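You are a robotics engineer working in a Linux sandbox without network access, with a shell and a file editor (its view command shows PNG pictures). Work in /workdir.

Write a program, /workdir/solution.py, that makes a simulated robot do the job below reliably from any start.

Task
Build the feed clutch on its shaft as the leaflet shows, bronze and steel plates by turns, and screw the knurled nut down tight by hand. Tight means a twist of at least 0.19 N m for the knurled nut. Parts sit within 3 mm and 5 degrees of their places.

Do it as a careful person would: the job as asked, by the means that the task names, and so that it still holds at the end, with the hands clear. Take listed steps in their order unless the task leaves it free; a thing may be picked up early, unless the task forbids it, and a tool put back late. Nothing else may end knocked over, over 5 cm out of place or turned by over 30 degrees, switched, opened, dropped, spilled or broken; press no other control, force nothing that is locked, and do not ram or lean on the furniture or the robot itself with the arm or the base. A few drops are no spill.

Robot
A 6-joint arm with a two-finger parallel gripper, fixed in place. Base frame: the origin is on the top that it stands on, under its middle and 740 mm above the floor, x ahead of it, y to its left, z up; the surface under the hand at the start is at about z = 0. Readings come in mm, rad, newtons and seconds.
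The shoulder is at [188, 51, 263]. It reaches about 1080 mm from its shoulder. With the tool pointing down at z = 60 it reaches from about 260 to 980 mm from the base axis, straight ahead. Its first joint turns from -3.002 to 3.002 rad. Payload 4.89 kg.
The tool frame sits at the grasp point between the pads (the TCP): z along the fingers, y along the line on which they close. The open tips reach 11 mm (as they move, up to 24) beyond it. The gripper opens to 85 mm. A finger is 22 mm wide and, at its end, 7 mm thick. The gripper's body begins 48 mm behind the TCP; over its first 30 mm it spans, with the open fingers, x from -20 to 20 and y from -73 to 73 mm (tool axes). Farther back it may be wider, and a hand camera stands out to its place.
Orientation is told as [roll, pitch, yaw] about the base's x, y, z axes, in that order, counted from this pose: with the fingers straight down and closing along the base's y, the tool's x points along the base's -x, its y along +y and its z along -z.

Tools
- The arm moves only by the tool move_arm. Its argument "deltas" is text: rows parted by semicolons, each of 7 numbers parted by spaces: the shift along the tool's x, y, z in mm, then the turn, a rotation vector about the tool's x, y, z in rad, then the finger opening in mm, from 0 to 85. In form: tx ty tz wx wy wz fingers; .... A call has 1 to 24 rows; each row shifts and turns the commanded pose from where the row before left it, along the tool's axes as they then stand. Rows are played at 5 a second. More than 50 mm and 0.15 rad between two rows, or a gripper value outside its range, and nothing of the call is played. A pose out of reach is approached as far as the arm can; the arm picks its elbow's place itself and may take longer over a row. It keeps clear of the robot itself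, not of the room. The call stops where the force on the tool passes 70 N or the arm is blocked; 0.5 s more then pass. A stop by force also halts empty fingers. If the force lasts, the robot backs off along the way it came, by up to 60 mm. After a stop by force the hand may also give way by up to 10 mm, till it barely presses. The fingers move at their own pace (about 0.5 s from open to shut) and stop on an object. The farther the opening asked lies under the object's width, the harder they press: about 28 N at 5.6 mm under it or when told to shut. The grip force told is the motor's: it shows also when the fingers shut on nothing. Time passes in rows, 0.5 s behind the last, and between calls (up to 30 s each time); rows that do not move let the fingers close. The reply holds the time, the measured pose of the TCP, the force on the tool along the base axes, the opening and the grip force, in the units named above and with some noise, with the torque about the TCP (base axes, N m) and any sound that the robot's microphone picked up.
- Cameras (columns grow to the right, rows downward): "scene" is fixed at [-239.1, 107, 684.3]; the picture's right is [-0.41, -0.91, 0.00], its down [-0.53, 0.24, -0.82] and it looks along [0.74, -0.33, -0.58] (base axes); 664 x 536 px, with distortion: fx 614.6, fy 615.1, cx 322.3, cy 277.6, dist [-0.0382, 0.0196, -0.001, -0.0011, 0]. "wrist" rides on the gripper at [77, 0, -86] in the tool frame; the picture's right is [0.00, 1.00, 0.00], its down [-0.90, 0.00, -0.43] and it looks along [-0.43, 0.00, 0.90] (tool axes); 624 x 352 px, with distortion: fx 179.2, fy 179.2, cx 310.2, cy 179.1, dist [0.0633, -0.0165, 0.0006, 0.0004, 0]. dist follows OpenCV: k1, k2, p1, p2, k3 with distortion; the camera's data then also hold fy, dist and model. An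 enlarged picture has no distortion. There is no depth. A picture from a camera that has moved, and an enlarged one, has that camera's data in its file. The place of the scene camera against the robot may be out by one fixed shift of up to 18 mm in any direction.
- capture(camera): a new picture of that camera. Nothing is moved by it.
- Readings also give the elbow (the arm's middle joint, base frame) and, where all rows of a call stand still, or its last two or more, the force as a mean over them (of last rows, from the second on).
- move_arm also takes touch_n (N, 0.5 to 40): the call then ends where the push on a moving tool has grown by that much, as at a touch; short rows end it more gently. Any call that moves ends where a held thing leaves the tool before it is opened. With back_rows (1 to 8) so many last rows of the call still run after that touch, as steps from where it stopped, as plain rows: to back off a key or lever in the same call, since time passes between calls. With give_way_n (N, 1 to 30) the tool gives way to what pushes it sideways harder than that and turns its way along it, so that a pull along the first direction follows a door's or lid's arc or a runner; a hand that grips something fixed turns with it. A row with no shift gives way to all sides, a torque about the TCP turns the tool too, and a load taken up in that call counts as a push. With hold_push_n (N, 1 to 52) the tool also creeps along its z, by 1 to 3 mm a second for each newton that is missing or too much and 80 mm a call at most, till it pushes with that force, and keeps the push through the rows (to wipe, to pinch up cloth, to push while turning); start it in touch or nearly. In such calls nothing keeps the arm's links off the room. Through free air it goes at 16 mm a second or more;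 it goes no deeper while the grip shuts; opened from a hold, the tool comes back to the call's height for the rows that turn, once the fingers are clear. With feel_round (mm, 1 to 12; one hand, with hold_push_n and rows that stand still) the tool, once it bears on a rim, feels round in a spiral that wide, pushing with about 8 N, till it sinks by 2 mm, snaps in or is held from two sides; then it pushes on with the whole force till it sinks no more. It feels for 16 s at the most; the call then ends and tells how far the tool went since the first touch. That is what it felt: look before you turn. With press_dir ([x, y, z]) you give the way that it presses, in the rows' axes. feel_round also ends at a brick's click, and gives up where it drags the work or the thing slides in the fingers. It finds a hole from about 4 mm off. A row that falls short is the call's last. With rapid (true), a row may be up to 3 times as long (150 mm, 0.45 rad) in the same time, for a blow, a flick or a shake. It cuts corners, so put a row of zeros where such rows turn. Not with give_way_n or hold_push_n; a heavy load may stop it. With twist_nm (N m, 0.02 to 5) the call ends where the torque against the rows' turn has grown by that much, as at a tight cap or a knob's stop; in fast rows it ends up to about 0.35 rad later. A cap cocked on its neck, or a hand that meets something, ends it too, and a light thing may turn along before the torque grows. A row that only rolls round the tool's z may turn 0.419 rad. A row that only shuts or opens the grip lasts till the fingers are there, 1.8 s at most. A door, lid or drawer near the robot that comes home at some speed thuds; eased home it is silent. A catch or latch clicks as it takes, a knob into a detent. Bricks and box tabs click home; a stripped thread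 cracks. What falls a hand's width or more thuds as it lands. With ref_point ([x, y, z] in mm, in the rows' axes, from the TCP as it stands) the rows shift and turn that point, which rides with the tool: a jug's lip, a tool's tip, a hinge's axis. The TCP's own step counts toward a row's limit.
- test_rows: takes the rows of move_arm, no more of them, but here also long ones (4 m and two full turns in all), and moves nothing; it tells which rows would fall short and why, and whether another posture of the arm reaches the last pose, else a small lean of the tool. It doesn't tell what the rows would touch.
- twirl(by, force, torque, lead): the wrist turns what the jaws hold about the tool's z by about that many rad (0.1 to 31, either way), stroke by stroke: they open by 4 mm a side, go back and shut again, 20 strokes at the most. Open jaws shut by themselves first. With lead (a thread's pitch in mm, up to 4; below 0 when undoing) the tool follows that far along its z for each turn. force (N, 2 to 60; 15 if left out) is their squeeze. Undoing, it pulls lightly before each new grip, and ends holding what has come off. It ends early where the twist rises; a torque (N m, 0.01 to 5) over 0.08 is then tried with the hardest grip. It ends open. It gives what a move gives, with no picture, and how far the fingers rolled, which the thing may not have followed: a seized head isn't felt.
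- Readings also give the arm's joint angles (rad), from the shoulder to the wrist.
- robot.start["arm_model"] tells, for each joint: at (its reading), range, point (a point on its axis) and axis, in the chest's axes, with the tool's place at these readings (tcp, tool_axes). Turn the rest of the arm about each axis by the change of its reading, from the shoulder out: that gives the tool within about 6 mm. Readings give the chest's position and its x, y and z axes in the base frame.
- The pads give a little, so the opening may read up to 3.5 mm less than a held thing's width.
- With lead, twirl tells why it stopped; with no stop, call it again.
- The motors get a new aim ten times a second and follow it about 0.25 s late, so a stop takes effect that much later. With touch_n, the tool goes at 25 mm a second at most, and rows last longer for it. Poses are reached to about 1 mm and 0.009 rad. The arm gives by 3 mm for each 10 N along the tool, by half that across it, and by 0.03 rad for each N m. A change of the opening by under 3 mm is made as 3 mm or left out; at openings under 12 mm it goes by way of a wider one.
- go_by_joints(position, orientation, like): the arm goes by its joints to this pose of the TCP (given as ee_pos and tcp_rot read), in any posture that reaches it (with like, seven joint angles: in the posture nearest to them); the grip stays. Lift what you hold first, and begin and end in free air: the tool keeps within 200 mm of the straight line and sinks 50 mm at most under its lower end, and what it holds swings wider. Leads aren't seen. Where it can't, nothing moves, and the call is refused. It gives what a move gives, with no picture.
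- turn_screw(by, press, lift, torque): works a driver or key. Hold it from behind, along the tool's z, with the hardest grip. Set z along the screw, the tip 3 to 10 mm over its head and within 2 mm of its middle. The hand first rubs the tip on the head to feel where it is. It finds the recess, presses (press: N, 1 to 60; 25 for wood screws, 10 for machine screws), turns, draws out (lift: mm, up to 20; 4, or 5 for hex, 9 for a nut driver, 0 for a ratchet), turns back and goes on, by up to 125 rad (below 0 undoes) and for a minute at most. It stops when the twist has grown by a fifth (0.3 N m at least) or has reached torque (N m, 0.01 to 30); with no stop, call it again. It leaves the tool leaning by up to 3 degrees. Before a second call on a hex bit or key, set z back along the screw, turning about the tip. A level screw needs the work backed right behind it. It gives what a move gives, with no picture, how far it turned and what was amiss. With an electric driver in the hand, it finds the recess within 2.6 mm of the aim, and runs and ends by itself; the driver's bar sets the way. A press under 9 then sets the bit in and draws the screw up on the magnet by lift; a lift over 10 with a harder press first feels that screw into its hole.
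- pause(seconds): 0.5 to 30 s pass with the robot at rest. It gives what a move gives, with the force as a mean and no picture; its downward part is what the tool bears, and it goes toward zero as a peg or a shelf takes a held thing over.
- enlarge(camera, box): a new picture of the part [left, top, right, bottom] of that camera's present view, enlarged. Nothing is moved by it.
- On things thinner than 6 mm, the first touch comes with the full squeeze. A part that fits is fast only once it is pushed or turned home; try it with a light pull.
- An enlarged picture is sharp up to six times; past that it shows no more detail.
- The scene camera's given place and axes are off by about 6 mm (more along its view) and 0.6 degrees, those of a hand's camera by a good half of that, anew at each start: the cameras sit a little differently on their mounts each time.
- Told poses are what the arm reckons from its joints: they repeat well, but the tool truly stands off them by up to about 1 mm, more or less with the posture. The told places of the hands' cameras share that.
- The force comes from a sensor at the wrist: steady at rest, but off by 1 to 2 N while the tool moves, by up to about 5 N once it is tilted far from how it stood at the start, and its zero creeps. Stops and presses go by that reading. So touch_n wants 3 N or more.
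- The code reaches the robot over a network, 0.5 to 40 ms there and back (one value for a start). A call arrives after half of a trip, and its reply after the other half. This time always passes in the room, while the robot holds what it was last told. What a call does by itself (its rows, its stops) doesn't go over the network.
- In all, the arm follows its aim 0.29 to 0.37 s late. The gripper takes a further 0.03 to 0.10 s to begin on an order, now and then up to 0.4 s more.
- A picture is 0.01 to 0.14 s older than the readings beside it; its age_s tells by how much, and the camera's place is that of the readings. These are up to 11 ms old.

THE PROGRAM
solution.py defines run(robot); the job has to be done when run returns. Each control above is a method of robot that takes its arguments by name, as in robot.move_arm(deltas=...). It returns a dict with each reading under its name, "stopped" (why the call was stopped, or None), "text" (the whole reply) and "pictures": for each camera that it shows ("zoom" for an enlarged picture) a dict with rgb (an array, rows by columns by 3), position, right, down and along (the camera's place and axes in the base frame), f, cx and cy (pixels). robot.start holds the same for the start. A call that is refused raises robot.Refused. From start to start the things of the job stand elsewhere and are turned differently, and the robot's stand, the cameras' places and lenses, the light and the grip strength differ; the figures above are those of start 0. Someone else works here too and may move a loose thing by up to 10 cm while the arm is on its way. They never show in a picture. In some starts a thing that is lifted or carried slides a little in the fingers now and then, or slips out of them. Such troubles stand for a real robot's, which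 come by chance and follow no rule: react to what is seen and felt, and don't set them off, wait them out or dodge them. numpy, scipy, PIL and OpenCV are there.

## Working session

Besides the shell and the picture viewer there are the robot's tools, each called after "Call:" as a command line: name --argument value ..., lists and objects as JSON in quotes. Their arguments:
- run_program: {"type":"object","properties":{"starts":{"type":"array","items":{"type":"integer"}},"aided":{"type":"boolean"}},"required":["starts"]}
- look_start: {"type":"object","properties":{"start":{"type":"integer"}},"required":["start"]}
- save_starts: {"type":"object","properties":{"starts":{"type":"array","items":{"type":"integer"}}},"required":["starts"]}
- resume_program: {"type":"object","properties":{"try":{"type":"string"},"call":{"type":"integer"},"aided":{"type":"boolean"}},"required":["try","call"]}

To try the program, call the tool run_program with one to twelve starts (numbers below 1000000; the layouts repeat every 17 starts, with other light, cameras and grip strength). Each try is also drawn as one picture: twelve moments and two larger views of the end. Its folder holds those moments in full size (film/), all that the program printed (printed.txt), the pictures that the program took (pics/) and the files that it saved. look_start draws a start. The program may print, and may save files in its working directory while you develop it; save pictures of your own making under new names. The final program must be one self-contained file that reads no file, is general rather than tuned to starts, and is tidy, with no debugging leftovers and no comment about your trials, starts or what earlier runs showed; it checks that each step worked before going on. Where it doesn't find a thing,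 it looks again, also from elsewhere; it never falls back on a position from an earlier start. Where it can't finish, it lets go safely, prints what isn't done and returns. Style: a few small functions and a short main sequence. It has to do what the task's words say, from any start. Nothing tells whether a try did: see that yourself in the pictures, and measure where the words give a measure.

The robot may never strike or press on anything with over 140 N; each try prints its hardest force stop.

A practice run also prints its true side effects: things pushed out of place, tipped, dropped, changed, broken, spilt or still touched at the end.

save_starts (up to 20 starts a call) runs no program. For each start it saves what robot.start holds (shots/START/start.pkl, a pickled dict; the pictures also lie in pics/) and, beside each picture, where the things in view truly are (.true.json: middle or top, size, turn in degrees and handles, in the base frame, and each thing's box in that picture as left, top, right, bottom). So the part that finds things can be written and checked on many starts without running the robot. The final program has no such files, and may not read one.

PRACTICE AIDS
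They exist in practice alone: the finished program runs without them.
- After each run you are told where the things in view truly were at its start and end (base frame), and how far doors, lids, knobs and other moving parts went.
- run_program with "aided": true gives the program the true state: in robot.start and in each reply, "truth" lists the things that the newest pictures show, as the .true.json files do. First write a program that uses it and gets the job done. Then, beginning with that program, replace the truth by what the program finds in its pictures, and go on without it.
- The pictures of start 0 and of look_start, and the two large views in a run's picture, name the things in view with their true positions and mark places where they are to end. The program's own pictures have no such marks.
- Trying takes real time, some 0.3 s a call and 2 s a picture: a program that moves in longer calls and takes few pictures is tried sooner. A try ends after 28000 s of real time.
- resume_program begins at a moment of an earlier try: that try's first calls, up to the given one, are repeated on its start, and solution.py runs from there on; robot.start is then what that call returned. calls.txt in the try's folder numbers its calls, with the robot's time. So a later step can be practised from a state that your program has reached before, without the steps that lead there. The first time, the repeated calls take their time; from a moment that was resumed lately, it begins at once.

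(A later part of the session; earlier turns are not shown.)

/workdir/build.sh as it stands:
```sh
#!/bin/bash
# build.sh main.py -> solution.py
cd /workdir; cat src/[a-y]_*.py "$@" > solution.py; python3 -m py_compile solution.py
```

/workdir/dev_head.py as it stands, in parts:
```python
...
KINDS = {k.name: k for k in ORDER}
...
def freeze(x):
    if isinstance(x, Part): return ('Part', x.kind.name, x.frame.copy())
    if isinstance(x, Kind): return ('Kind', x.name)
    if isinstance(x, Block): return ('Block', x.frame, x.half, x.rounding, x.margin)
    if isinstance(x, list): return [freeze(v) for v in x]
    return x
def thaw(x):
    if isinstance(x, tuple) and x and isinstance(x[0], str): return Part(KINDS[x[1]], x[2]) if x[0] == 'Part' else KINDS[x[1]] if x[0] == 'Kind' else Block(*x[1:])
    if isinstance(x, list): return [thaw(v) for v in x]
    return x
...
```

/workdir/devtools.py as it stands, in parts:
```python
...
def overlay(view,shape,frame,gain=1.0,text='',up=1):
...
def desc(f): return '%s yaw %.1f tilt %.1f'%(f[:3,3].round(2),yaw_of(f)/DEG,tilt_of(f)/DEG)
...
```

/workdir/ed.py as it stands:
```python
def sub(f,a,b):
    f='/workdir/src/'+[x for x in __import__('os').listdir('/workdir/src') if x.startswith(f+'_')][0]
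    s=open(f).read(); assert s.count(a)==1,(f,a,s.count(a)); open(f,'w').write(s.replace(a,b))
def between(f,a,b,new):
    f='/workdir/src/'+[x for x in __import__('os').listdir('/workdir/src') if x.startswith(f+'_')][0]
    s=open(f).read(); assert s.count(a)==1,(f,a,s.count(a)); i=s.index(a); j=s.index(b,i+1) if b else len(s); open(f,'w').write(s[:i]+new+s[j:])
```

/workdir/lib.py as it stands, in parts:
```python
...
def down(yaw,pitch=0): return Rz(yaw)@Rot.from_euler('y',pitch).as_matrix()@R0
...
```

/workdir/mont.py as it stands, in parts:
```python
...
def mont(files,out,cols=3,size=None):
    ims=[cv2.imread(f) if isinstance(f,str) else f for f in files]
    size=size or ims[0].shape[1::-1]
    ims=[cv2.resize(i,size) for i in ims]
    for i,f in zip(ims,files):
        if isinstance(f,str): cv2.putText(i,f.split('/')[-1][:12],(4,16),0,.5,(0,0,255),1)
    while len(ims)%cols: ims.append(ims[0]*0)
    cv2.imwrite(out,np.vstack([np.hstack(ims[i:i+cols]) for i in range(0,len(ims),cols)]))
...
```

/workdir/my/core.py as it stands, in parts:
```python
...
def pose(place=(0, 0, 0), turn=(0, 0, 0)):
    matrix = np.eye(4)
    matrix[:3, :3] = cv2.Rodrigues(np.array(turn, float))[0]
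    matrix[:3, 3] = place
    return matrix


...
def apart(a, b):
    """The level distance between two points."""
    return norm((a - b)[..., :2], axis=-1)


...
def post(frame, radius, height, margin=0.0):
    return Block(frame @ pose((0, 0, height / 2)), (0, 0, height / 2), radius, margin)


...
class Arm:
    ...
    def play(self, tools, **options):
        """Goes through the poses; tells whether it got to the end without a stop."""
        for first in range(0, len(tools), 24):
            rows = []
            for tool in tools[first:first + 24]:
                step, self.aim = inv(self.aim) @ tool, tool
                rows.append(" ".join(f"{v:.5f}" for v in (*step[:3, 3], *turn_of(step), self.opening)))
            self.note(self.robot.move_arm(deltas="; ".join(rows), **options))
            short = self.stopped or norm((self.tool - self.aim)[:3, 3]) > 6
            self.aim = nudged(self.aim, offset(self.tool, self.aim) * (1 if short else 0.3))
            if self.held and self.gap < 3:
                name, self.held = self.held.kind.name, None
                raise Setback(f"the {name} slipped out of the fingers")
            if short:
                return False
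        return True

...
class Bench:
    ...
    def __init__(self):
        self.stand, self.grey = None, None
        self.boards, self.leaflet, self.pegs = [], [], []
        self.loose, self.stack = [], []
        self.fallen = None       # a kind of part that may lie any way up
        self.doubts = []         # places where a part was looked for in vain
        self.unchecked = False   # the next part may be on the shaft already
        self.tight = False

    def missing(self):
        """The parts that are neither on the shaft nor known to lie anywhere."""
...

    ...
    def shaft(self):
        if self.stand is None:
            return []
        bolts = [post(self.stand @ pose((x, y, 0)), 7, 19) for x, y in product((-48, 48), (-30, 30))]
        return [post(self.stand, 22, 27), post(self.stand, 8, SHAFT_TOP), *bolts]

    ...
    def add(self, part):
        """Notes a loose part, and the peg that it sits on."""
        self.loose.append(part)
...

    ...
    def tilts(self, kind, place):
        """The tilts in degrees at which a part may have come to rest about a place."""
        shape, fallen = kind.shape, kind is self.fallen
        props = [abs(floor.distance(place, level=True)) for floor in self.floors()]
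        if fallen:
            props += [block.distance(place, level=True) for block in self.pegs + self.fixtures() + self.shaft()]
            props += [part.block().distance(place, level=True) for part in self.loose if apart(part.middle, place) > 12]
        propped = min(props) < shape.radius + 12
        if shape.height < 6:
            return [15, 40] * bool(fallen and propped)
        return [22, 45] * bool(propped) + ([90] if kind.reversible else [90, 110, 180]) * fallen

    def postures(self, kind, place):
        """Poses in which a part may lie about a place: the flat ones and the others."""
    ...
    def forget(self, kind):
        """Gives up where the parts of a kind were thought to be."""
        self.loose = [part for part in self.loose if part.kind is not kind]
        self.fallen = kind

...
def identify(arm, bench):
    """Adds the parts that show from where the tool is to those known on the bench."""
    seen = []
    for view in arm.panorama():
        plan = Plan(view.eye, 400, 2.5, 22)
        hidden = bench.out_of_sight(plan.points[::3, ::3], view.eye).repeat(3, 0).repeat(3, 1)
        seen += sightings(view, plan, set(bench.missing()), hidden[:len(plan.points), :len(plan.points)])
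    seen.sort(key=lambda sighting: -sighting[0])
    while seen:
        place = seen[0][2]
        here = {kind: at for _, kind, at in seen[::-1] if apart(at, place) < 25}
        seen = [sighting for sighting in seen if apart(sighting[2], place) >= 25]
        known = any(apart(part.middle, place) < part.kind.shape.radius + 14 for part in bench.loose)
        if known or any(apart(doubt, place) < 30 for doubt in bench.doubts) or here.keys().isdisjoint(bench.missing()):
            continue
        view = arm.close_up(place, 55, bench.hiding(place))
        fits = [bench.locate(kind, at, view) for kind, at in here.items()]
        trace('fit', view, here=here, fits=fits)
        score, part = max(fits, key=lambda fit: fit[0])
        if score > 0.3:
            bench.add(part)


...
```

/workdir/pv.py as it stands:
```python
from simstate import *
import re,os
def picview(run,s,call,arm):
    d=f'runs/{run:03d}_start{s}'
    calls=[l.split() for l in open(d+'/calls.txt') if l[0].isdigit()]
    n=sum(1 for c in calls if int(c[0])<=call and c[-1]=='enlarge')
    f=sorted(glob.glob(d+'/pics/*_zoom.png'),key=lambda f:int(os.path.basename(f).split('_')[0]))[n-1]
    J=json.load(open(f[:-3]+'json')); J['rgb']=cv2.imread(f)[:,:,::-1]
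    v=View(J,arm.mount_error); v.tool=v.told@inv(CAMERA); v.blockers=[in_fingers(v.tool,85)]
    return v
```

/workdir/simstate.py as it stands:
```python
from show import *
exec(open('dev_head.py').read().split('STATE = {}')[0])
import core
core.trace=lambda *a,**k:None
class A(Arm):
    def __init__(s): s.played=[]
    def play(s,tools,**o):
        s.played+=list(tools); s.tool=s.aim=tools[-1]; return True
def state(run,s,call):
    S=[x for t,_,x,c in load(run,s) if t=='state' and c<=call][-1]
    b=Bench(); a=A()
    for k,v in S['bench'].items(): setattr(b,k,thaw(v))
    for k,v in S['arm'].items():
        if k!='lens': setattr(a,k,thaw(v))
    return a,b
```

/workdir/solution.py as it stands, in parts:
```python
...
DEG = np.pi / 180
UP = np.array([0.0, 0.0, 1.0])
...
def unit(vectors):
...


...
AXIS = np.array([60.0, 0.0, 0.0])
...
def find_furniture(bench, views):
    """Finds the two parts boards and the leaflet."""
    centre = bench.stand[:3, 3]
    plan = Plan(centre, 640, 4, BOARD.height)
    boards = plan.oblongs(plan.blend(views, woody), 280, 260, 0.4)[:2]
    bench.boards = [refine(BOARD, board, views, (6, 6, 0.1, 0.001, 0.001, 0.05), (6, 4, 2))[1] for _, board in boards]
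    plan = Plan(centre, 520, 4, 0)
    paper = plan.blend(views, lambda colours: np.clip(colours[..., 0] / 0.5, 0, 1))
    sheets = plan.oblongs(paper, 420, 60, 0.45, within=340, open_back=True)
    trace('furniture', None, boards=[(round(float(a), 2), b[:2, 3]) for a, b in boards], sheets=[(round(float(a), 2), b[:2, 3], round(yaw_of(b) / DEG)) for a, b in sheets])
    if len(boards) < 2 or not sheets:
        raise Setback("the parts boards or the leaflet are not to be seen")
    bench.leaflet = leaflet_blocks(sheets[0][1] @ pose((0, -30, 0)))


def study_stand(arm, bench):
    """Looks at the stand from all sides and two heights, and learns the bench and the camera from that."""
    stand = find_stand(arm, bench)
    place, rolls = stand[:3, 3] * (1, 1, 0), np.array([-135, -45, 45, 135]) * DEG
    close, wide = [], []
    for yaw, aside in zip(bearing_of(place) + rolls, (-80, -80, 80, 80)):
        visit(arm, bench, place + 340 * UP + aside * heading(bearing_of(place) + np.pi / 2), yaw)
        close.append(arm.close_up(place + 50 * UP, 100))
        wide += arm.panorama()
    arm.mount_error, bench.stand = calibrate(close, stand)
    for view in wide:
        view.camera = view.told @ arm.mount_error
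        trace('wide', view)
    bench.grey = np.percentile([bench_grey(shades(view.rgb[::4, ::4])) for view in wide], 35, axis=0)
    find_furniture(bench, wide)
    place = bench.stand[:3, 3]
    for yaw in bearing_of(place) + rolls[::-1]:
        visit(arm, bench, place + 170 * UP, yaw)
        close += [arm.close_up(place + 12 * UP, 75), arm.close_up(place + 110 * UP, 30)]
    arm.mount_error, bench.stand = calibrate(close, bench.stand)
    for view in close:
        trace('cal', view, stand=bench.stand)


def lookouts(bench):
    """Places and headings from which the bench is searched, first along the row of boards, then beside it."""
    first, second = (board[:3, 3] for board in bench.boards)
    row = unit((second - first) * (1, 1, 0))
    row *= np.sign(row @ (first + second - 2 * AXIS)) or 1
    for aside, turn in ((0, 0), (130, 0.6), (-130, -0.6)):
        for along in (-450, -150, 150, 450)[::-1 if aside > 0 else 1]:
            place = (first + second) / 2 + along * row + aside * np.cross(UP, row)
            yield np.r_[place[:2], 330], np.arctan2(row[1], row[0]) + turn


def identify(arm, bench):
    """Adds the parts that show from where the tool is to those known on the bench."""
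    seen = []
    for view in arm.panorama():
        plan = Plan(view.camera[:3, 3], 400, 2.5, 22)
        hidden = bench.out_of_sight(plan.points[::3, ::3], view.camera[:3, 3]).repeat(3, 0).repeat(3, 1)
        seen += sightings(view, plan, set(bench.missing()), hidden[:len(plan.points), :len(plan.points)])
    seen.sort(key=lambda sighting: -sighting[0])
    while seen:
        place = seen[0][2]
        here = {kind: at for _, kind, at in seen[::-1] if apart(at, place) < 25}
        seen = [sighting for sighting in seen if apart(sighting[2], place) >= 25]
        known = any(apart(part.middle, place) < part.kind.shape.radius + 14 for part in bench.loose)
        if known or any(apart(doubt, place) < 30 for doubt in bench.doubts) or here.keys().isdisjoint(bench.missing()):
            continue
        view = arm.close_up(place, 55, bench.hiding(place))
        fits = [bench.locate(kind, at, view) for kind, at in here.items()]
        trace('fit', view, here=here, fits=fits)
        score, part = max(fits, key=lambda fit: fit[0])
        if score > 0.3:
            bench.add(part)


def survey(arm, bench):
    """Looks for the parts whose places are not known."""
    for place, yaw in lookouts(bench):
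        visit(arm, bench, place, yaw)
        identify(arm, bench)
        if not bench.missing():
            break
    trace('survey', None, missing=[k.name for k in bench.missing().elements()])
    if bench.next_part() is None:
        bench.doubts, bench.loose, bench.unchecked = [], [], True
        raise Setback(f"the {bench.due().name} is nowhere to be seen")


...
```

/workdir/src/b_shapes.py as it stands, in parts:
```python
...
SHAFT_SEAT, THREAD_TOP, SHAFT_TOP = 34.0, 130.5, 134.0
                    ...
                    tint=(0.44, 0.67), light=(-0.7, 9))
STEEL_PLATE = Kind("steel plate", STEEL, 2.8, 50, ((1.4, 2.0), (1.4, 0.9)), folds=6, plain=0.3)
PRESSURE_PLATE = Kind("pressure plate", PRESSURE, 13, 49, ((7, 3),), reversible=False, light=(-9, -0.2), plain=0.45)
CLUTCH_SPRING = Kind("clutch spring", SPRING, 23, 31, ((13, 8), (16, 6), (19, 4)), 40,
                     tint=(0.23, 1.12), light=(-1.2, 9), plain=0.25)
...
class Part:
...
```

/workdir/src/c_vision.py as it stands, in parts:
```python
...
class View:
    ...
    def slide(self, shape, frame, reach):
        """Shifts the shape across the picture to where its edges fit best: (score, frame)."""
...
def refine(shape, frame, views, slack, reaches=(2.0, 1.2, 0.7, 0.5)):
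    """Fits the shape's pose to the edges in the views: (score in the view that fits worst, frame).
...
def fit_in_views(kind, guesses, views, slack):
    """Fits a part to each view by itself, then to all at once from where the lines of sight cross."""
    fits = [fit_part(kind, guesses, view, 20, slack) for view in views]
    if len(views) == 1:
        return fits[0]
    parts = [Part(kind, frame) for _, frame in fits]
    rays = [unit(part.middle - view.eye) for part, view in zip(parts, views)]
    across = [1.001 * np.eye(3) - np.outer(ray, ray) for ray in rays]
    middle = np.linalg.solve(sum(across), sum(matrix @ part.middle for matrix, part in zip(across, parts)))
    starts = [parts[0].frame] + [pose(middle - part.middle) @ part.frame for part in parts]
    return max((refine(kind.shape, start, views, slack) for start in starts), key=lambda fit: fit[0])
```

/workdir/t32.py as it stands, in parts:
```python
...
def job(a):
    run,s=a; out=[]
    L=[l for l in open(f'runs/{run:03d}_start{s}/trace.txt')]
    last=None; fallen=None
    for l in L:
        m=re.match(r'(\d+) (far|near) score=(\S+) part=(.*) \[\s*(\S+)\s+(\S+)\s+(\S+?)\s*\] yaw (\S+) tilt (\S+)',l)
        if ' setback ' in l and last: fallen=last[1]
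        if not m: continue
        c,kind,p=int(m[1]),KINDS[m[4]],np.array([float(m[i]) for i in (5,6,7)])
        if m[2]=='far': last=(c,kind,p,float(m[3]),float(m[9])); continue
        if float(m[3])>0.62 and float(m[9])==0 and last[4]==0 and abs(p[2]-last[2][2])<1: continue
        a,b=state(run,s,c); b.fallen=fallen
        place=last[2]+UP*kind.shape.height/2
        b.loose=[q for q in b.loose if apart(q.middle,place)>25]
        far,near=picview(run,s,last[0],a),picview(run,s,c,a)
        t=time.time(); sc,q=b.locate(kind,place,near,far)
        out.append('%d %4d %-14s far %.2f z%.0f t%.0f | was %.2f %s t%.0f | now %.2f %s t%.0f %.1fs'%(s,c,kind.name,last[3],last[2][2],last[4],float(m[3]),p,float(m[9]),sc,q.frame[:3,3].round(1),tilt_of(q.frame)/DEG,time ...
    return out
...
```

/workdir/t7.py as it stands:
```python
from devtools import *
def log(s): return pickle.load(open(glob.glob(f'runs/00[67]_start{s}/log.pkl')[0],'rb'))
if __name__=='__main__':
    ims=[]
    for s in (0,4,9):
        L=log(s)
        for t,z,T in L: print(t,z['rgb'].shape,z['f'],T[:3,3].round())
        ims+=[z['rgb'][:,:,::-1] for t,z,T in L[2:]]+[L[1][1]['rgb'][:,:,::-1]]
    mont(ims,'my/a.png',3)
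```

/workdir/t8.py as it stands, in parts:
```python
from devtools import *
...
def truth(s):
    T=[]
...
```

```bash
cd /workdir && cat > t31.py <<'E'
from pv import *
ims=[]
for s,cf,cn,place in ((8,440,442,(283.7,-360.6,16)),(13,314,316,(455,-270,16))):
    a,b=state(29,s,cf); k=CLUTCH_SPRING; place=np.array(place)
    b.loose=[q for q in b.loose if apart(q.middle,place)>25]
    far,near=picview(29,s,cf,a),picview(29,s,cn,a)
    flat,lean=b.postures(k,place)
    for g,sl in ((flat,(9,9,9,1e-4,1e-4,.3)),(lean,(9,9,3,.2,.2,.3))):
        for vs in ([near],[far],[near,far]):
            sc,f=fit_in_views(k,g,vs,sl); print(len(vs),'%.2f'%sc,desc(f),f[:3,2])
            if g is lean: ims+=[overlay(v,k.shape,f,1.3,'%.2f'%sc) for v in vs]
mont(ims,'my/a.png',4,(468,262))
import t8
print([ (t['centre'],t.get('turn')) for s in (8,13) for t in t8.truth(s) if 'spring' in t['name'] and 'collar' not in t['name']])
E
python3 t31.py
```

```text
1 0.44 [ 283.64 -364.59   16.58] yaw -0.6 tilt 0.0 [-0.  0.  1.]
1 0.40 [ 284.39 -366.72    2.95] yaw 1.4 tilt 0.0 [-0.  0.  1.]
2 0.39 [ 284.39 -365.51    6.83] yaw -1.5 tilt 0.0 [-0.  0.  1.]
1 0.60 [ 283.24 -358.66    8.51] yaw 3.4 tilt 43.8 [ 0.05 -0.69  0.72]
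1 0.60 [ 283.79 -361.92    5.87] yaw 3.4 tilt 21.2 [ 0.04 -0.36  0.93]
2 0.42 [ 283.44 -358.82    7.44] yaw 3.0 tilt 43.6 [ 0.04 -0.69  0.72]
1 0.49 [ 455.73 -270.01    0.44] yaw -2.3 tilt 0.0 [ 0. -0.  1.]
1 0.44 [ 444.37 -274.83   11.01] yaw -1.4 tilt 0.0 [-0. -0.  1.]
2 0.27 [ 445.56 -272.15    7.1 ] yaw -5.0 tilt 0.0 [-0.  0.  1.]
1 0.59 [ 455.87 -271.15    9.58] yaw -0.7 tilt 44.8 [-0.7   0.    0.71]
1 0.70 [ 453.37 -269.72    5.28] yaw 2.1 tilt 26.9 [-0.45 -0.05  0.89]
2 0.62 [ 454.26 -270.25    6.66] yaw 3.1 tilt 30.7 [-0.51 -0.03  0.86]
[([283.0, -366.0, 18.0], None), ([448.0, -271.0, 18.0], None)]
```

View /workdir/my/a.png

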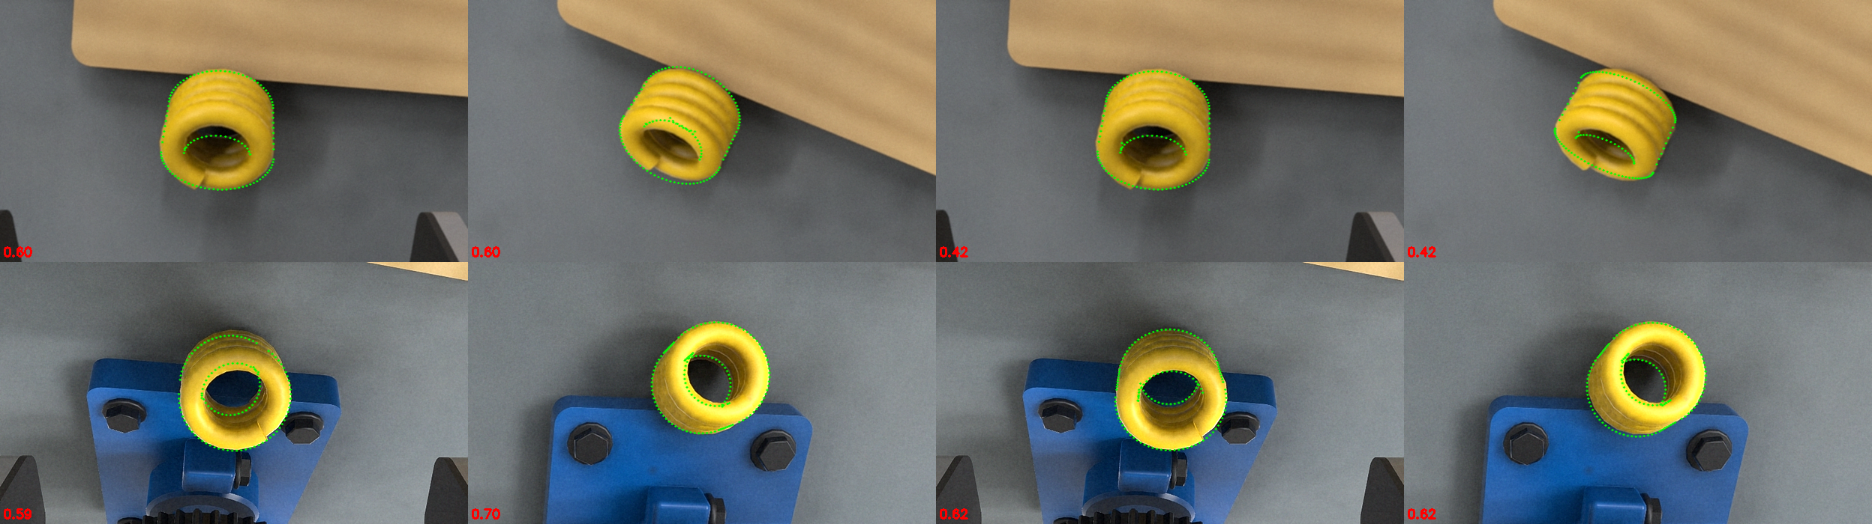

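```bash
cd /workdir && python3 - <<'E'
from ed import *
sub('c','''    starts = [parts[0].frame] + [pose(middle - part.middle) @ part.frame for part in parts]
    return max((refine(kind.shape, start, views, slack) for start in starts), key=lambda fit: fit[0])
''','''    starts = [pose(middle - Part(kind, frame).middle) @ frame for frame in (*(fit[1] for fit in fits), *guesses)]
    others = sorted(starts[2:], key=lambda start: -sum(view.slide(kind.shape, start, 1)[0] for view in views))
    return max((refine(kind.shape, start, views, slack) for start in (fits[0][1], *starts[:2], *others[:3])),
               key=lambda fit: fit[0])
''')
sub('f','''        self.fallen = None       # a kind of part that may lie any way up
        self.doubts = []         # places where a part was looked for in vain
''','''        self.fallen = set()      # the kinds of part that may lie any way up
        self.doubts = []         # places where a part was looked for in vain
        self.searches = 0        # how often the whole bench was searched in vain
''')
sub('f','kind is self.fallen','kind in self.fallen')
sub('f','self.fallen = kind','self.fallen.add(kind)')
sub('f','post(self.stand, 8, SHAFT_TOP), *bolts]','post(self.stand, 8, SHAFT_TOP + 2), *bolts]')
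sub('b','((1.4, 2.0), (1.4, 0.9))','((1.4, 3.2), (1.4, 2.0), (1.4, 0.9))')
sub('d','if self.held and self.gap < 3:','if self.held and self.gap < self.held.kind.width - 12:')
sub('g','''        if known or any(apart(doubt, place) < 30 for doubt in bench.doubts) or here.keys().isdisjoint(bench.missing()):''',
'''        doubtful = sum(apart(doubt, place) < 25 for doubt in bench.doubts) > 1
        if known or doubtful or here.keys().isdisjoint(bench.missing()):''')
s=open('dev_head.py').read()
s=s.replace("""    if isinstance(x, list): return [freeze(v) for v in x]""","""    if isinstance(x, set): return ('set', [k.name for k in x])
    if isinstance(x, list): return [freeze(v) for v in x]""")
s=s.replace("""def thaw(x):
""","""def thaw(x):
    if isinstance(x, tuple) and x and isinstance(x[0], str) and x[0] == 'set': return {KINDS[n] for n in x[1]}
""")
open('dev_head.py','w').write(s)
s=open('simstate.py').read().replace("    return a,b","    if not isinstance(b.fallen,set): b.fallen=set()\n    return a,b"); open('simstate.py','w').write(s)
s=open('t32.py').read().replace("fallen=None","fallen=set()").replace("fallen=last[1]","fallen.add(last[1])").replace("if float(m[3])>0.62 and","if float(m[3])>0.3 and"); open('t32.py','w').write(s)
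E
python3 t32.py | grep -v "^$" | grep -v "z24 t0.* 14. \] t0 .*14. \] t0"
```

```text
1  361 knurled nut    far 0.79 z7 t26 | was 0.71 [ 270.3 -374.6    7. ] t26 | now 0.80 [ 270.6 -374.6    7.2] t27 0.5s
2   86 clutch drum    far 0.59 z0 t0 | was 0.30 [ 947.7 -396.1    0. ] t0 | now 0.51 [ 946.8 -395.9    0. ] t0 2.9s
3  321 steel plate    far 0.79 z9 t22 | was 0.78 [ 490.9 -143.9    8.7] t21 | now 0.79 [ 490.9 -143.9    8.9] t22 1.2s
4  337 clutch spring  far 0.61 z0 t0 | was 0.00 [ 128.1 -207.6    0. ] t0 | now 0.00 [ 124.1 -227.     9.1] t43 0.5s
5   85 clutch drum    far 0.58 z14 t0 | was 0.00 [ 680.6 -321.8   14. ] t0 | now 0.00 [ 660.9 -329.    14. ] t0 0.9s
5  318 steel plate    far 0.65 z29 t38 | was 0.31 [ 292.7 -355.4   24. ] t0 | now 0.84 [ 293.2 -355.6   22.2] t20 1.1s
5  386 steel plate    far 0.83 z22 t21 | was 0.45 [ 128.1 -301.2   22.4] t20 | now 0.83 [ 128.2 -301.2   22.4] t20 1.1s
5  504 steel plate    far 0.89 z21 t16 | was 0.60 [ 288.4 -344.    21.3] t18 | now 0.84 [ 289.2 -344.3   20.7] t16 1.1s
5  599 steel plate    far 0.86 z20 t16 | was 0.77 [ 300.3 -334.7   20.8] t17 | now 0.84 [ 300.5 -335.    20.4] t16 1.1s
6   88 clutch drum    far 0.57 z0 t0 | was 0.26 [ 838.5 -530.8    0. ] t0 | now 0.53 [ 838.2 -530.3    0. ] t0 1.0s
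6  198 splined hub    far 0.62 z9 t21 | was 0.45 [ 982.6 -281.9    9.4] t22 | now 0.55 [ 982.6 -282.2    8.9] t21 2.0s
6  486 bronze plate   far 0.82 z23 t18 | was 0.81 [ 680.4 -210.9   23. ] t18 | now 0.82 [ 680.4 -210.9   23. ] t18 1.1s
6  578 knurled nut    far 0.84 z7 t26 | was 0.71 [ 263.9 -443.9    6.8] t26 | now 0.79 [ 264.  -443.9    7. ] t26 0.5s
8  106 splined hub    far 0.51 z8 t19 | was 0.44 [ 629.7 -326.6    8.3] t19 | now 0.48 [ 629.3 -326.5    8.3] t19 2.0s
8  252 bronze plate   far 0.78 z24 t0 | was 0.25 [ 932.8 -301.8   24. ] t0 | now 0.78 [ 932.8 -301.8   24. ] t0 0.5s
8  442 clutch spring  far 0.60 z4 t21 | was 0.43 [ 283.7 -360.6    4.9] t26 | now 0.48 [ 282.4 -362.4    3.9] t22 0.5s
9   87 clutch drum    far 0.56 z0 t0 | was 0.24 [1036.8 -248.4    0. ] t0 | now 0.47 [1038.5 -249.8    0. ] t0 1.0s
9  172 clutch drum    far 0.54 z0 t0 | was 0.23 [1035.8 -252.     0. ] t0 | now 0.41 [1038.8 -251.3    0. ] t0 3.4s
9  259 clutch drum    far 0.53 z0 t0 | was 0.20 [1035.9 -251.4    0. ] t0 | now 0.40 [1039.2 -251.1    0. ] t0 3.5s
10  350 steel plate    far 0.76 z22 t21 | was 0.55 [ 295.5 -185.8   22.1] t20 | now 0.76 [ 295.5 -185.8   22.4] t21 1.1s
10  364 steel plate    far 0.78 z22 t19 | was 0.79 [ 299.6 -185.    22. ] t20 | now 0.80 [ 299.6 -185.    21.9] t19 1.1s
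10  455 knurled nut    far 0.69 z12 t43 | was 0.67 [ 343.5 -403.3   11.4] t43 | now 0.66 [ 343.5 -403.3   11.4] t43 0.5s
13  316 clutch spring  far 0.70 z5 t27 | was 0.34 [ 455.4 -271.4    8.7] t41 | now 0.60 [ 454.9 -270.1    5.9] t30 0.5s
13  349 knurled nut    far 0.87 z14 t0 | was 0.28 [ 261.7 -379.4   14. ] t0 | now 0.87 [ 261.7 -379.4   14. ] t0 0.2s
15  105 splined hub    far 0.64 z0 t0 | was 0.04 [-50.8 339.9   0. ] t0 | now 0.04 [-51.3 339.5   0. ] t0 0.7s
```

```bash
cd /workdir && python3 - <<'E'
from ed import *
between('g','def lookouts(','def identify(','''def lookouts(bench):
    """Places and headings from which the bench is searched, first along the row of boards, then beside it.

    Each new search turns the camera on, and every other one is made from lower down.
    """
    first, second = (board[:3, 3] for board in bench.boards)
    row = unit((second - first) * (1, 1, 0))
    row *= np.sign(row @ (first + second - 2 * AXIS)) or 1
    yaw, height = np.arctan2(row[1], row[0]) + 100 * DEG * bench.searches, (330, 220)[bench.searches % 2]
    for aside, turn in ((0, 0), (130, 0.6), (-130, -0.6)):
        for along in (-450, -150, 150, 450)[::-1 if aside > 0 else 1]:
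            place = (first + second) / 2 + along * row + aside * np.cross(UP, row)
            yield np.r_[place[:2], height], yaw + turn


''')
sub('g','''        bench.doubts, bench.loose, bench.unchecked = [], [], True
''','''        bench.doubts, bench.loose, bench.unchecked = [], [], True
        bench.searches += 1
''')
sub('g','''    if len(boards) < 2 or not sheets:
''','''    if len(boards) < 2 or not sheets:
        bench.searches += 1
''')
sub('g','''    place, rolls = stand[:3, 3] * (1, 1, 0), np.array([-135, -45, 45, 135]) * DEG
''','''    place = stand[:3, 3] * (1, 1, 0)
    rolls = (np.array([-135, -45, 45, 135]) + (0, -20, 20)[bench.searches % 3]) * DEG
''')
sub('f',"# how often the whole bench was searched in vain","# how often the bench was searched in vain")
E
./build.sh dev_head.py && python3 -c "import ast;ast.parse(open('solution.py').read())"; cat summ.py
```

```text
import sys,glob,re,os
run=int(sys.argv[1]); verbose=len(sys.argv)>2
for d in sorted(glob.glob(f'runs/{run:03d}_start*'),key=lambda d:int(d.split('start')[1])):
    L=open(d+'/trace.txt').read().split('\n'); P=open(d+'/printed.txt').read().strip().split('\n')
    lo={}
    for l in L:
        m=re.match(r'(\d+) (far|near|held|seated|drum) score=([\d.]+)(?: part=(\w+ \w+))?',l)
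        if m and float(m[3])<.42: lo.setdefault(m[2],[]).append('%s:%s%s'%(m[1],(m[4] or '').replace('clutch ','').replace('splined ','')[:5],m[3][1:]))
    ev=[l.split()[0]+':'+l.split('why=')[1].replace('the ','')[:40] for l in L if ' setback ' in l]
    n=lambda w: sum(w in l for l in L)
    print(d.split('start')[1],'OK' if 'is built' in P[-1] else 'FAIL','tamps',n('at=None'),'press',n(' pressed '),'put',n(' put '),'thud',n('thud'),'leant',n('leant'),L[-2],[l.split(' ',2)[2] for l in L if ' tight ' in l],ev[:9],{k:' '.join(v[:8]) for k,v in lo.items()})
```

Call:
run_program --starts '[4,7,9,11,12,14,15,16]'

```text
start 4: the program ran to its end; ended at 705 s after 405 calls; force stops 0; side effects: none; picture: runs/030_start4/film.png
truly, at the start (base frame, mm): thrust ring middle [877.0, -358.0, 26.0], turned -177.0 degrees; clutch drum middle [884.0, -484.0, 24.0], turned 125.0 degrees; splined hub middle [557.0, -389.0, 21.0], turned 165.0 degrees; lugged bronze plate middle [867.0, -178.0, 26.0], turned 167.0 degrees; splined steel plate middle [396.0, -182.0, 26.0], turned 180.0 degrees; lugged bronze plate middle [775.0, -183.0, 26.0], turned 175.0 degrees; splined steel plate middle [308.0, -155.0, 26.0], turned -146.0 degrees; lugged bronze plate middle [684.0, -188.0, 26.0], turned -177.0 degrees; splined steel plate middle [220.0, -128.0, 26.0], turned -112.0 degrees; lugged bronze plate middle [872.0, -268.0, 26.0], turned -169.0 degrees; splined steel plate middle [369.0, -268.0, 26.0], turned -78.0 degrees; lugged bronze plate middle [780.0, -273.0, 26.0], turned -161.0 degrees; pressure plate middle [209.0, -266.0, 21.0], turned 69.0 degrees; clutch spring middle [120.0, -227.0, 12.0], turned 95.0 degrees; spring collar middle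 [343.0, -354.0, 27.0], turned 163.0 degrees; knurled nut middle [238.0, -475.0, 7.0], turned -165.0 degrees
truly, at the end (base frame, mm): clutch drum middle [520.0, -275.0, 62.0], turned 89.0 degrees; lugged bronze plate middle [521.0, -275.0, 79.0], turned 177.0 degrees; lugged bronze plate middle [520.0, -276.0, 67.0], turned 177.0 degrees; lugged bronze plate middle [521.0, -275.0, 54.0], turned 176.0 degrees; lugged bronze plate middle [520.0, -276.0, 73.0], turned 177.0 degrees; lugged bronze plate middle [520.0, -275.0, 60.0], turned 177.0 degrees; pressure plate middle [520.0, -275.0, 88.0], turned 116.0 degrees; clutch spring middle [519.0, -275.0, 106.0], turned 86.0 degrees; spring collar middle [520.0, -275.0, 120.0], turned -178.0 degrees; knurled nut middle [520.0, -275.0, 130.0], turned -121.0 degrees; leaflet middle [531.0, -555.0, 133.0], turned -179.0 degrees; parts board middle [285.0, -238.0, 14.0], turned 163.0 degrees; parts board middle [780.0, -268.0, 14.0], turned -177.0 degrees
Setback: the fingers met something on the way to the clutch spring.
The clutch is built and its nut is tight.

start 7: the program ran to its end; ended at 772 s after 444 calls; force stops 0; side effects: none; picture: runs/030_start7/film.png
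truly, at the start (base frame, mm): thrust ring middle [964.0, -347.0, 26.0], turned -165.0 degrees; clutch drum middle [602.0, -199.0, 24.0], turned -38.0 degrees; splined hub middle [767.0, -401.0, 35.0], turned -131.0 degrees; lugged bronze plate middle [918.0, -173.0, 26.0], turned 179.0 degrees; splined steel plate middle [391.0, -266.0, 26.0], turned -165.0 degrees; lugged bronze plate middle [829.0, -196.0, 26.0], turned -173.0 degrees; splined steel plate middle [299.0, -263.0, 26.0], turned -131.0 degrees; lugged bronze plate middle [740.0, -220.0, 26.0], turned -165.0 degrees; splined steel plate middle [207.0, -259.0, 26.0], turned -97.0 degrees; lugged bronze plate middle [941.0, -260.0, 26.0], turned -157.0 degrees; splined steel plate middle [387.0, -356.0, 26.0], turned -63.0 degrees; lugged bronze plate middle [852.0, -283.0, 26.0], turned -149.0 degrees; pressure plate middle [286.0, -445.0, 21.0], turned -12.0 degrees; clutch spring middle [426.0, -174.0, 12.0], turned 58.0 degrees; spring collar middle [384.0, -446.0, 27.0], turned 178.0 degrees; knurled nut middle [324.0, -526.0, 7.0], turned 79.0 degrees
truly, at the end (base frame, mm): clutch drum middle [570.0, -325.0, 62.0], turned -92.0 degrees; lugged bronze plate middle [570.0, -326.0, 79.0], turned 178.0 degrees; lugged bronze plate middle [570.0, -326.0, 66.0], turned -180.0 degrees; lugged bronze plate middle [570.0, -326.0, 54.0], turned 179.0 degrees; lugged bronze plate middle [569.0, -325.0, 73.0], turned 179.0 degrees; lugged bronze plate middle [570.0, -326.0, 60.0], turned 179.0 degrees; pressure plate middle [570.0, -325.0, 87.0], turned 59.0 degrees; clutch spring middle [570.0, -324.0, 105.0], turned 60.0 degrees; spring collar middle [570.0, -326.0, 119.0], turned -150.0 degrees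; knurled nut middle [570.0, -325.0, 130.0], turned 110.0 degrees; leaflet middle [694.0, -580.0, 133.0], turned 180.0 degrees; parts board middle [296.0, -348.0, 14.0], turned 178.0 degrees; parts board middle [851.0, -279.0, 14.0], turned -165.0 degrees
Setback: the pressure plate has moved.
The clutch is built and its nut is tight.

start 9: the program ran to its end; ended at 743 s after 401 calls; force stops 0; side effects: none; picture: runs/030_start9/film.png
truly, at the start (base frame, mm): thrust ring middle [940.0, -336.0, 26.0], turned -167.0 degrees; clutch drum middle [1039.0, -251.0, 24.0], turned -107.0 degrees; splined hub middle [893.0, -404.0, 28.0], turned 9.0 degrees; lugged bronze plate middle [901.0, -160.0, 26.0], turned 177.0 degrees; splined steel plate middle [492.0, -187.0, 26.0], turned -179.0 degrees; lugged bronze plate middle [811.0, -180.0, 26.0], turned -175.0 degrees; splined steel plate middle [403.0, -163.0, 26.0], turned -145.0 degrees; lugged bronze plate middle [721.0, -201.0, 26.0], turned -167.0 degrees; splined steel plate middle [315.0, -138.0, 26.0], turned -111.0 degrees; lugged bronze plate middle [920.0, -248.0, 26.0], turned -159.0 degrees; splined steel plate middle [468.0, -274.0, 26.0], turned -77.0 degrees; lugged bronze plate middle [831.0, -268.0, 26.0], turned -151.0 degrees; pressure plate middle [342.0, -234.0, 21.0], turned 66.0 degrees; clutch spring middle [226.0, -285.0, 26.0], turned 149.0 degrees; spring collar middle [444.0, -361.0, 27.0], turned 164.0 degrees; knurled nut middle [375.0, -322.0, 21.0], turned 43.0 degrees
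truly, at the end (base frame, mm): clutch drum middle [620.0, -275.0, 62.0], turned -89.0 degrees; lugged bronze plate middle [620.0, -275.0, 79.0], turned 180.0 degrees; lugged bronze plate middle [619.0, -275.0, 67.0], turned 179.0 degrees; lugged bronze plate middle [620.0, -274.0, 54.0], turned 179.0 degrees; lugged bronze plate middle [620.0, -274.0, 73.0], turned -180.0 degrees; lugged bronze plate middle [619.0, -274.0, 60.0], turned 178.0 degrees; pressure plate middle [620.0, -275.0, 88.0], turned 123.0 degrees; clutch spring middle [620.0, -274.0, 106.0], turned -170.0 degrees; spring collar middle [620.0, -275.0, 120.0], turned -166.0 degrees; knurled nut middle [620.0, -275.0, 130.0], turned 60.0 degrees; parts board middle [830.0, -263.0, 14.0], turned -167.0 degrees; leaflet middle [636.0, -580.0, 133.0], turned -180.0 degrees; parts board middle [381.0, -245.0, 14.0], turned 164.0 degrees
Setback: the steel plate slipped out of the fingers.
The clutch is built and its nut is tight.

start 11: the program ran to its end; ended at 786 s after 455 calls; force stops 0; side effects: none; picture: runs/030_start11/film.png
truly, at the start (base frame, mm): thrust ring middle [896.0, -266.0, 26.0], turned -161.0 degrees; clutch drum middle [681.0, -315.0, 38.0], turned 167.0 degrees; splined hub middle [963.0, -320.0, 21.0], turned -120.0 degrees; lugged bronze plate middle [836.0, -96.0, 26.0], turned -177.0 degrees; splined steel plate middle [377.0, -220.0, 26.0], turned -163.0 degrees; lugged bronze plate middle [749.0, -127.0, 26.0], turned -169.0 degrees; splined steel plate middle [285.0, -220.0, 26.0], turned -129.0 degrees; lugged bronze plate middle [663.0, -157.0, 26.0], turned -161.0 degrees; splined steel plate middle [193.0, -220.0, 26.0], turned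 -95.0 degrees; lugged bronze plate middle [866.0, -181.0, 26.0], turned -153.0 degrees; splined steel plate middle [377.0, -310.0, 26.0], turned -61.0 degrees; lugged bronze plate middle [779.0, -212.0, 26.0], turned -145.0 degrees; pressure plate middle [285.0, -310.0, 21.0], turned 180.0 degrees; clutch spring middle [259.0, -146.0, 12.0], turned -60.0 degrees; spring collar middle [377.0, -400.0, 27.0], turned 180.0 degrees; knurled nut middle [267.0, -459.0, 7.0], turned 167.0 degrees
truly, at the end (base frame, mm): clutch drum middle [520.0, -275.0, 62.0], turned 179.0 degrees; lugged bronze plate middle [519.0, -275.0, 79.0], turned 179.0 degrees; lugged bronze plate middle [520.0, -275.0, 66.0], turned 180.0 degrees; lugged bronze plate middle [520.0, -274.0, 54.0], turned 177.0 degrees; lugged bronze plate middle [519.0, -275.0, 73.0], turned 179.0 degrees; lugged bronze plate middle [520.0, -275.0, 60.0], turned 179.0 degrees; pressure plate middle [520.0, -275.0, 88.0], turned 179.0 degrees; clutch spring middle [519.0, -275.0, 105.0], turned -27.0 degrees; spring collar middle [520.0, -276.0, 120.0], turned -148.0 degrees; knurled nut middle [520.0, -275.0, 130.0], turned -162.0 degrees; leaflet middle [527.0, -580.0, 133.0], turned 180.0 degrees; parts board middle [285.0, -305.0, 14.0], turned 180.0 degrees; parts board middle [778.0, -207.0, 14.0], turned -161.0 degrees
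Setback: the bronze plate slipped out of the fingers.
Setback: the pressure plate slipped out of the fingers.
The clutch is built and its nut is tight.

start 12: the program ran to its end; ended at 782 s after 447 calls; force stops 0; side effects: none; picture: runs/030_start12/film.png
truly, at the start (base frame, mm): thrust ring middle [955.0, -352.0, 26.0], turned -175.0 degrees; clutch drum middle [613.0, -187.0, 24.0], turned -38.0 degrees; splined hub middle [619.0, -352.0, 21.0], turned -108.0 degrees; lugged bronze plate middle [939.0, -173.0, 26.0], turned 169.0 degrees; splined steel plate middle [387.0, -196.0, 26.0], turned -169.0 degrees; lugged bronze plate middle [848.0, -181.0, 26.0], turned 177.0 degrees; splined steel plate middle [296.0, -186.0, 26.0], turned -135.0 degrees; lugged bronze plate middle [756.0, -190.0, 26.0], turned -175.0 degrees; splined steel plate middle [204.0, -176.0, 26.0], turned -101.0 degrees; lugged bronze plate middle [947.0, -263.0, 26.0], turned -167.0 degrees; splined steel plate middle [378.0, -285.0, 26.0], turned -67.0 degrees; lugged bronze plate middle [856.0, -271.0, 26.0], turned -159.0 degrees; pressure plate middle [208.0, -329.0, 21.0], turned 90.0 degrees; clutch spring middle [208.0, -407.0, 18.0], turned -92.0 degrees; spring collar middle [368.0, -375.0, 27.0], turned 174.0 degrees; knurled nut middle [307.0, -410.0, 18.0], turned 173.0 degrees
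truly, at the end (base frame, mm): clutch drum middle [570.0, -275.0, 62.0], turned -88.0 degrees; lugged bronze plate middle [570.0, -276.0, 73.0], turned -180.0 degrees; lugged bronze plate middle [570.0, -276.0, 67.0], turned -179.0 degrees; lugged bronze plate middle [569.0, -275.0, 54.0], turned -179.0 degrees; lugged bronze plate middle [570.0, -275.0, 79.0], turned -179.0 degrees; lugged bronze plate middle [570.0, -276.0, 60.0], turned -179.0 degrees; pressure plate middle [570.0, -275.0, 87.0], turned 176.0 degrees; clutch spring middle [569.0, -275.0, 105.0], turned -43.0 degrees; spring collar middle [570.0, -275.0, 119.0], turned -164.0 degrees; knurled nut middle [570.0, -275.0, 130.0], turned -136.0 degrees; leaflet middle [502.0, -547.0, 133.0], turned -177.0 degrees; parts board middle [287.0, -270.0, 14.0], turned 174.0 degrees; parts board middle [855.0, -266.0, 14.0], turned -175.0 degrees
Setback: the bronze plate did not come up.
Setback while getting clear: the bronze plate slipped out of the fingers.
The clutch is built and its nut is tight.

start 14: the program ran to its end; ended at 714 s after 417 calls; force stops 0; side effects: none; picture: runs/030_start14/film.png
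truly, at the start (base frame, mm): thrust ring middle [771.0, -418.0, 26.0], turned 179.0 degrees; clutch drum middle [891.0, -246.0, 24.0], turned -118.0 degrees; splined hub middle [846.0, -426.0, 21.0], turned -147.0 degrees; lugged bronze plate middle [774.0, -238.0, 26.0], turned 163.0 degrees; splined steel plate middle [297.0, -257.0, 26.0], turned -159.0 degrees; lugged bronze plate middle [682.0, -237.0, 26.0], turned 171.0 degrees; splined steel plate middle [206.0, -263.0, 26.0], turned -125.0 degrees; lugged bronze plate middle [590.0, -235.0, 26.0], turned 179.0 degrees; splined steel plate middle [114.0, -270.0, 26.0], turned -91.0 degrees; lugged bronze plate middle [773.0, -328.0, 26.0], turned -173.0 degrees; splined steel plate middle [304.0, -346.0, 26.0], turned -57.0 degrees; lugged bronze plate middle [681.0, -327.0, 26.0], turned -165.0 degrees; pressure plate middle [192.0, -358.0, 21.0], turned 48.0 degrees; clutch spring middle [399.0, -366.0, 18.0], turned 1.0 degrees; spring collar middle [310.0, -436.0, 27.0], turned -176.0 degrees; knurled nut middle [164.0, -499.0, 14.0], turned 67.0 degrees
truly, at the end (base frame, mm): clutch drum middle [470.0, -325.0, 62.0], turned 179.0 degrees; lugged bronze plate middle [470.0, -325.0, 79.0], turned 87.0 degrees; lugged bronze plate middle [471.0, -325.0, 66.0], turned 177.0 degrees; lugged bronze plate middle [471.0, -326.0, 54.0], turned 177.0 degrees; lugged bronze plate middle [470.0, -325.0, 73.0], turned 177.0 degrees; lugged bronze plate middle [470.0, -326.0, 60.0], turned 177.0 degrees; pressure plate middle [470.0, -325.0, 88.0], turned 118.0 degrees; clutch spring middle [470.0, -325.0, 106.0], turned 43.0 degrees; spring collar middle [470.0, -326.0, 119.0], turned -150.0 degrees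; knurled nut middle [470.0, -325.0, 130.0], turned 117.0 degrees; leaflet middle [428.0, -609.0, 133.0], turned -178.0 degrees; parts board middle [681.0, -322.0, 14.0], turned 179.0 degrees; parts board middle [212.0, -348.0, 14.0], turned -176.0 degrees
Setback: the steel plate slipped out of the fingers.
The clutch is built and its nut is tight.

start 15: the program ran to its end; ended at 700 s after 406 calls; force stops 0; side effects: none; picture: runs/030_start15/film.png
truly, at the start (base frame, mm): thrust ring middle [116.0, 545.0, 26.0], turned -45.0 degrees; clutch drum middle [325.0, 274.0, 24.0], turned 112.0 degrees; lugged bronze plate middle [-12.0, 418.0, 26.0], turned -61.0 degrees; splined steel plate middle [319.0, -52.0, 26.0], turned -3.0 degrees; lugged bronze plate middle [53.0, 353.0, 26.0], turned -53.0 degrees; splined steel plate middle [405.0, -83.0, 26.0], turned 31.0 degrees; lugged bronze plate middle [118.0, 288.0, 26.0], turned -45.0 degrees; splined steel plate middle [492.0, -115.0, 26.0], turned 65.0 degrees; lugged bronze plate middle [52.0, 481.0, 26.0], turned -37.0 degrees; splined steel plate middle [350.0, 33.0, 26.0], turned 99.0 degrees; lugged bronze plate middle [117.0, 416.0, 26.0], turned -29.0 degrees; pressure plate middle [436.0, 1.0, 21.0], turned -20.0 degrees; clutch spring middle [240.0, 141.0, 18.0], turned 4.0 degrees; spring collar middle [381.0, 117.0, 27.0], turned -20.0 degrees; knurled nut middle [496.0, 53.0, 21.0], turned -103.0 degrees; parts board middle [434.0, -3.0, 14.0], turned -20.0 degrees
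truly, at the end (base frame, mm): clutch drum middle [251.0, 209.0, 62.0], turned 135.0 degrees; lugged bronze plate middle [252.0, 209.0, 73.0], turned -137.0 degrees; lugged bronze plate middle [251.0, 209.0, 60.0], turned -136.0 degrees; lugged bronze plate middle [251.0, 209.0, 54.0], turned -44.0 degrees; lugged bronze plate middle [251.0, 208.0, 79.0], turned -47.0 degrees; lugged bronze plate middle [252.0, 208.0, 66.0], turned -45.0 degrees; pressure plate middle [251.0, 209.0, 87.0], turned 13.0 degrees; clutch spring middle [250.0, 209.0, 105.0], turned 44.0 degrees; spring collar middle [251.0, 209.0, 119.0], turned -1.0 degrees; knurled nut middle [251.0, 209.0, 130.0], turned -74.0 degrees; leaflet middle [460.0, 419.0, 133.0], turned -46.0 degrees; parts board middle [114.0, 413.0, 14.0], turned -45.0 degrees; parts board middle [434.0, -3.0, 14.0], turned -20.0 degrees
The clutch is built and its nut is tight.

start 16: the program ran to its end; ended at 727 s after 419 calls; force stops 0; side effects: none; picture: runs/030_start16/film.png
truly, at the start (base frame, mm): thrust ring middle [902.0, -395.0, 26.0], turned 174.0 degrees; clutch drum middle [602.0, -407.0, 24.0], turned 9.0 degrees; splined hub middle [837.0, -537.0, 21.0], turned -123.0 degrees; lugged bronze plate middle [919.0, -215.0, 26.0], turned 158.0 degrees; splined steel plate middle [439.0, -233.0, 26.0], turned -161.0 degrees; lugged bronze plate middle [828.0, -207.0, 26.0], turned 166.0 degrees; splined steel plate middle [348.0, -237.0, 26.0], turned -127.0 degrees; lugged bronze plate middle [736.0, -198.0, 26.0], turned 174.0 degrees; splined steel plate middle [256.0, -240.0, 26.0], turned -93.0 degrees; lugged bronze plate middle [911.0, -305.0, 26.0], turned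 -178.0 degrees; splined steel plate middle [443.0, -323.0, 26.0], turned -59.0 degrees; lugged bronze plate middle [819.0, -296.0, 26.0], turned -170.0 degrees; pressure plate middle [282.0, -353.0, 21.0], turned -22.0 degrees; clutch spring middle [265.0, -515.0, 12.0], turned 97.0 degrees; spring collar middle [446.0, -413.0, 27.0], turned -178.0 degrees; knurled nut middle [362.0, -437.0, 21.0], turned -36.0 degrees
truly, at the end (base frame, mm): clutch drum middle [570.0, -325.0, 62.0], turned 2.0 degrees; lugged bronze plate middle [570.0, -326.0, 79.0], turned -178.0 degrees; lugged bronze plate middle [570.0, -326.0, 67.0], turned -177.0 degrees; lugged bronze plate middle [570.0, -325.0, 54.0], turned -178.0 degrees; lugged bronze plate middle [570.0, -326.0, 73.0], turned -177.0 degrees; lugged bronze plate middle [570.0, -326.0, 60.0], turned -177.0 degrees; pressure plate middle [570.0, -325.0, 88.0], turned 62.0 degrees; clutch spring middle [569.0, -325.0, 106.0], turned 142.0 degrees; spring collar middle [570.0, -326.0, 120.0], turned -159.0 degrees; knurled nut middle [570.0, -325.0, 130.0], turned -8.0 degrees; leaflet middle [562.0, -611.0, 133.0], turned -174.0 degrees; parts board middle [351.0, -322.0, 14.0], turned -178.0 degrees; parts board middle [820.0, -291.0, 14.0], turned 174.0 degrees
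Setback: the thrust ring slipped out of the fingers.
The clutch is built and its nut is tight.
```

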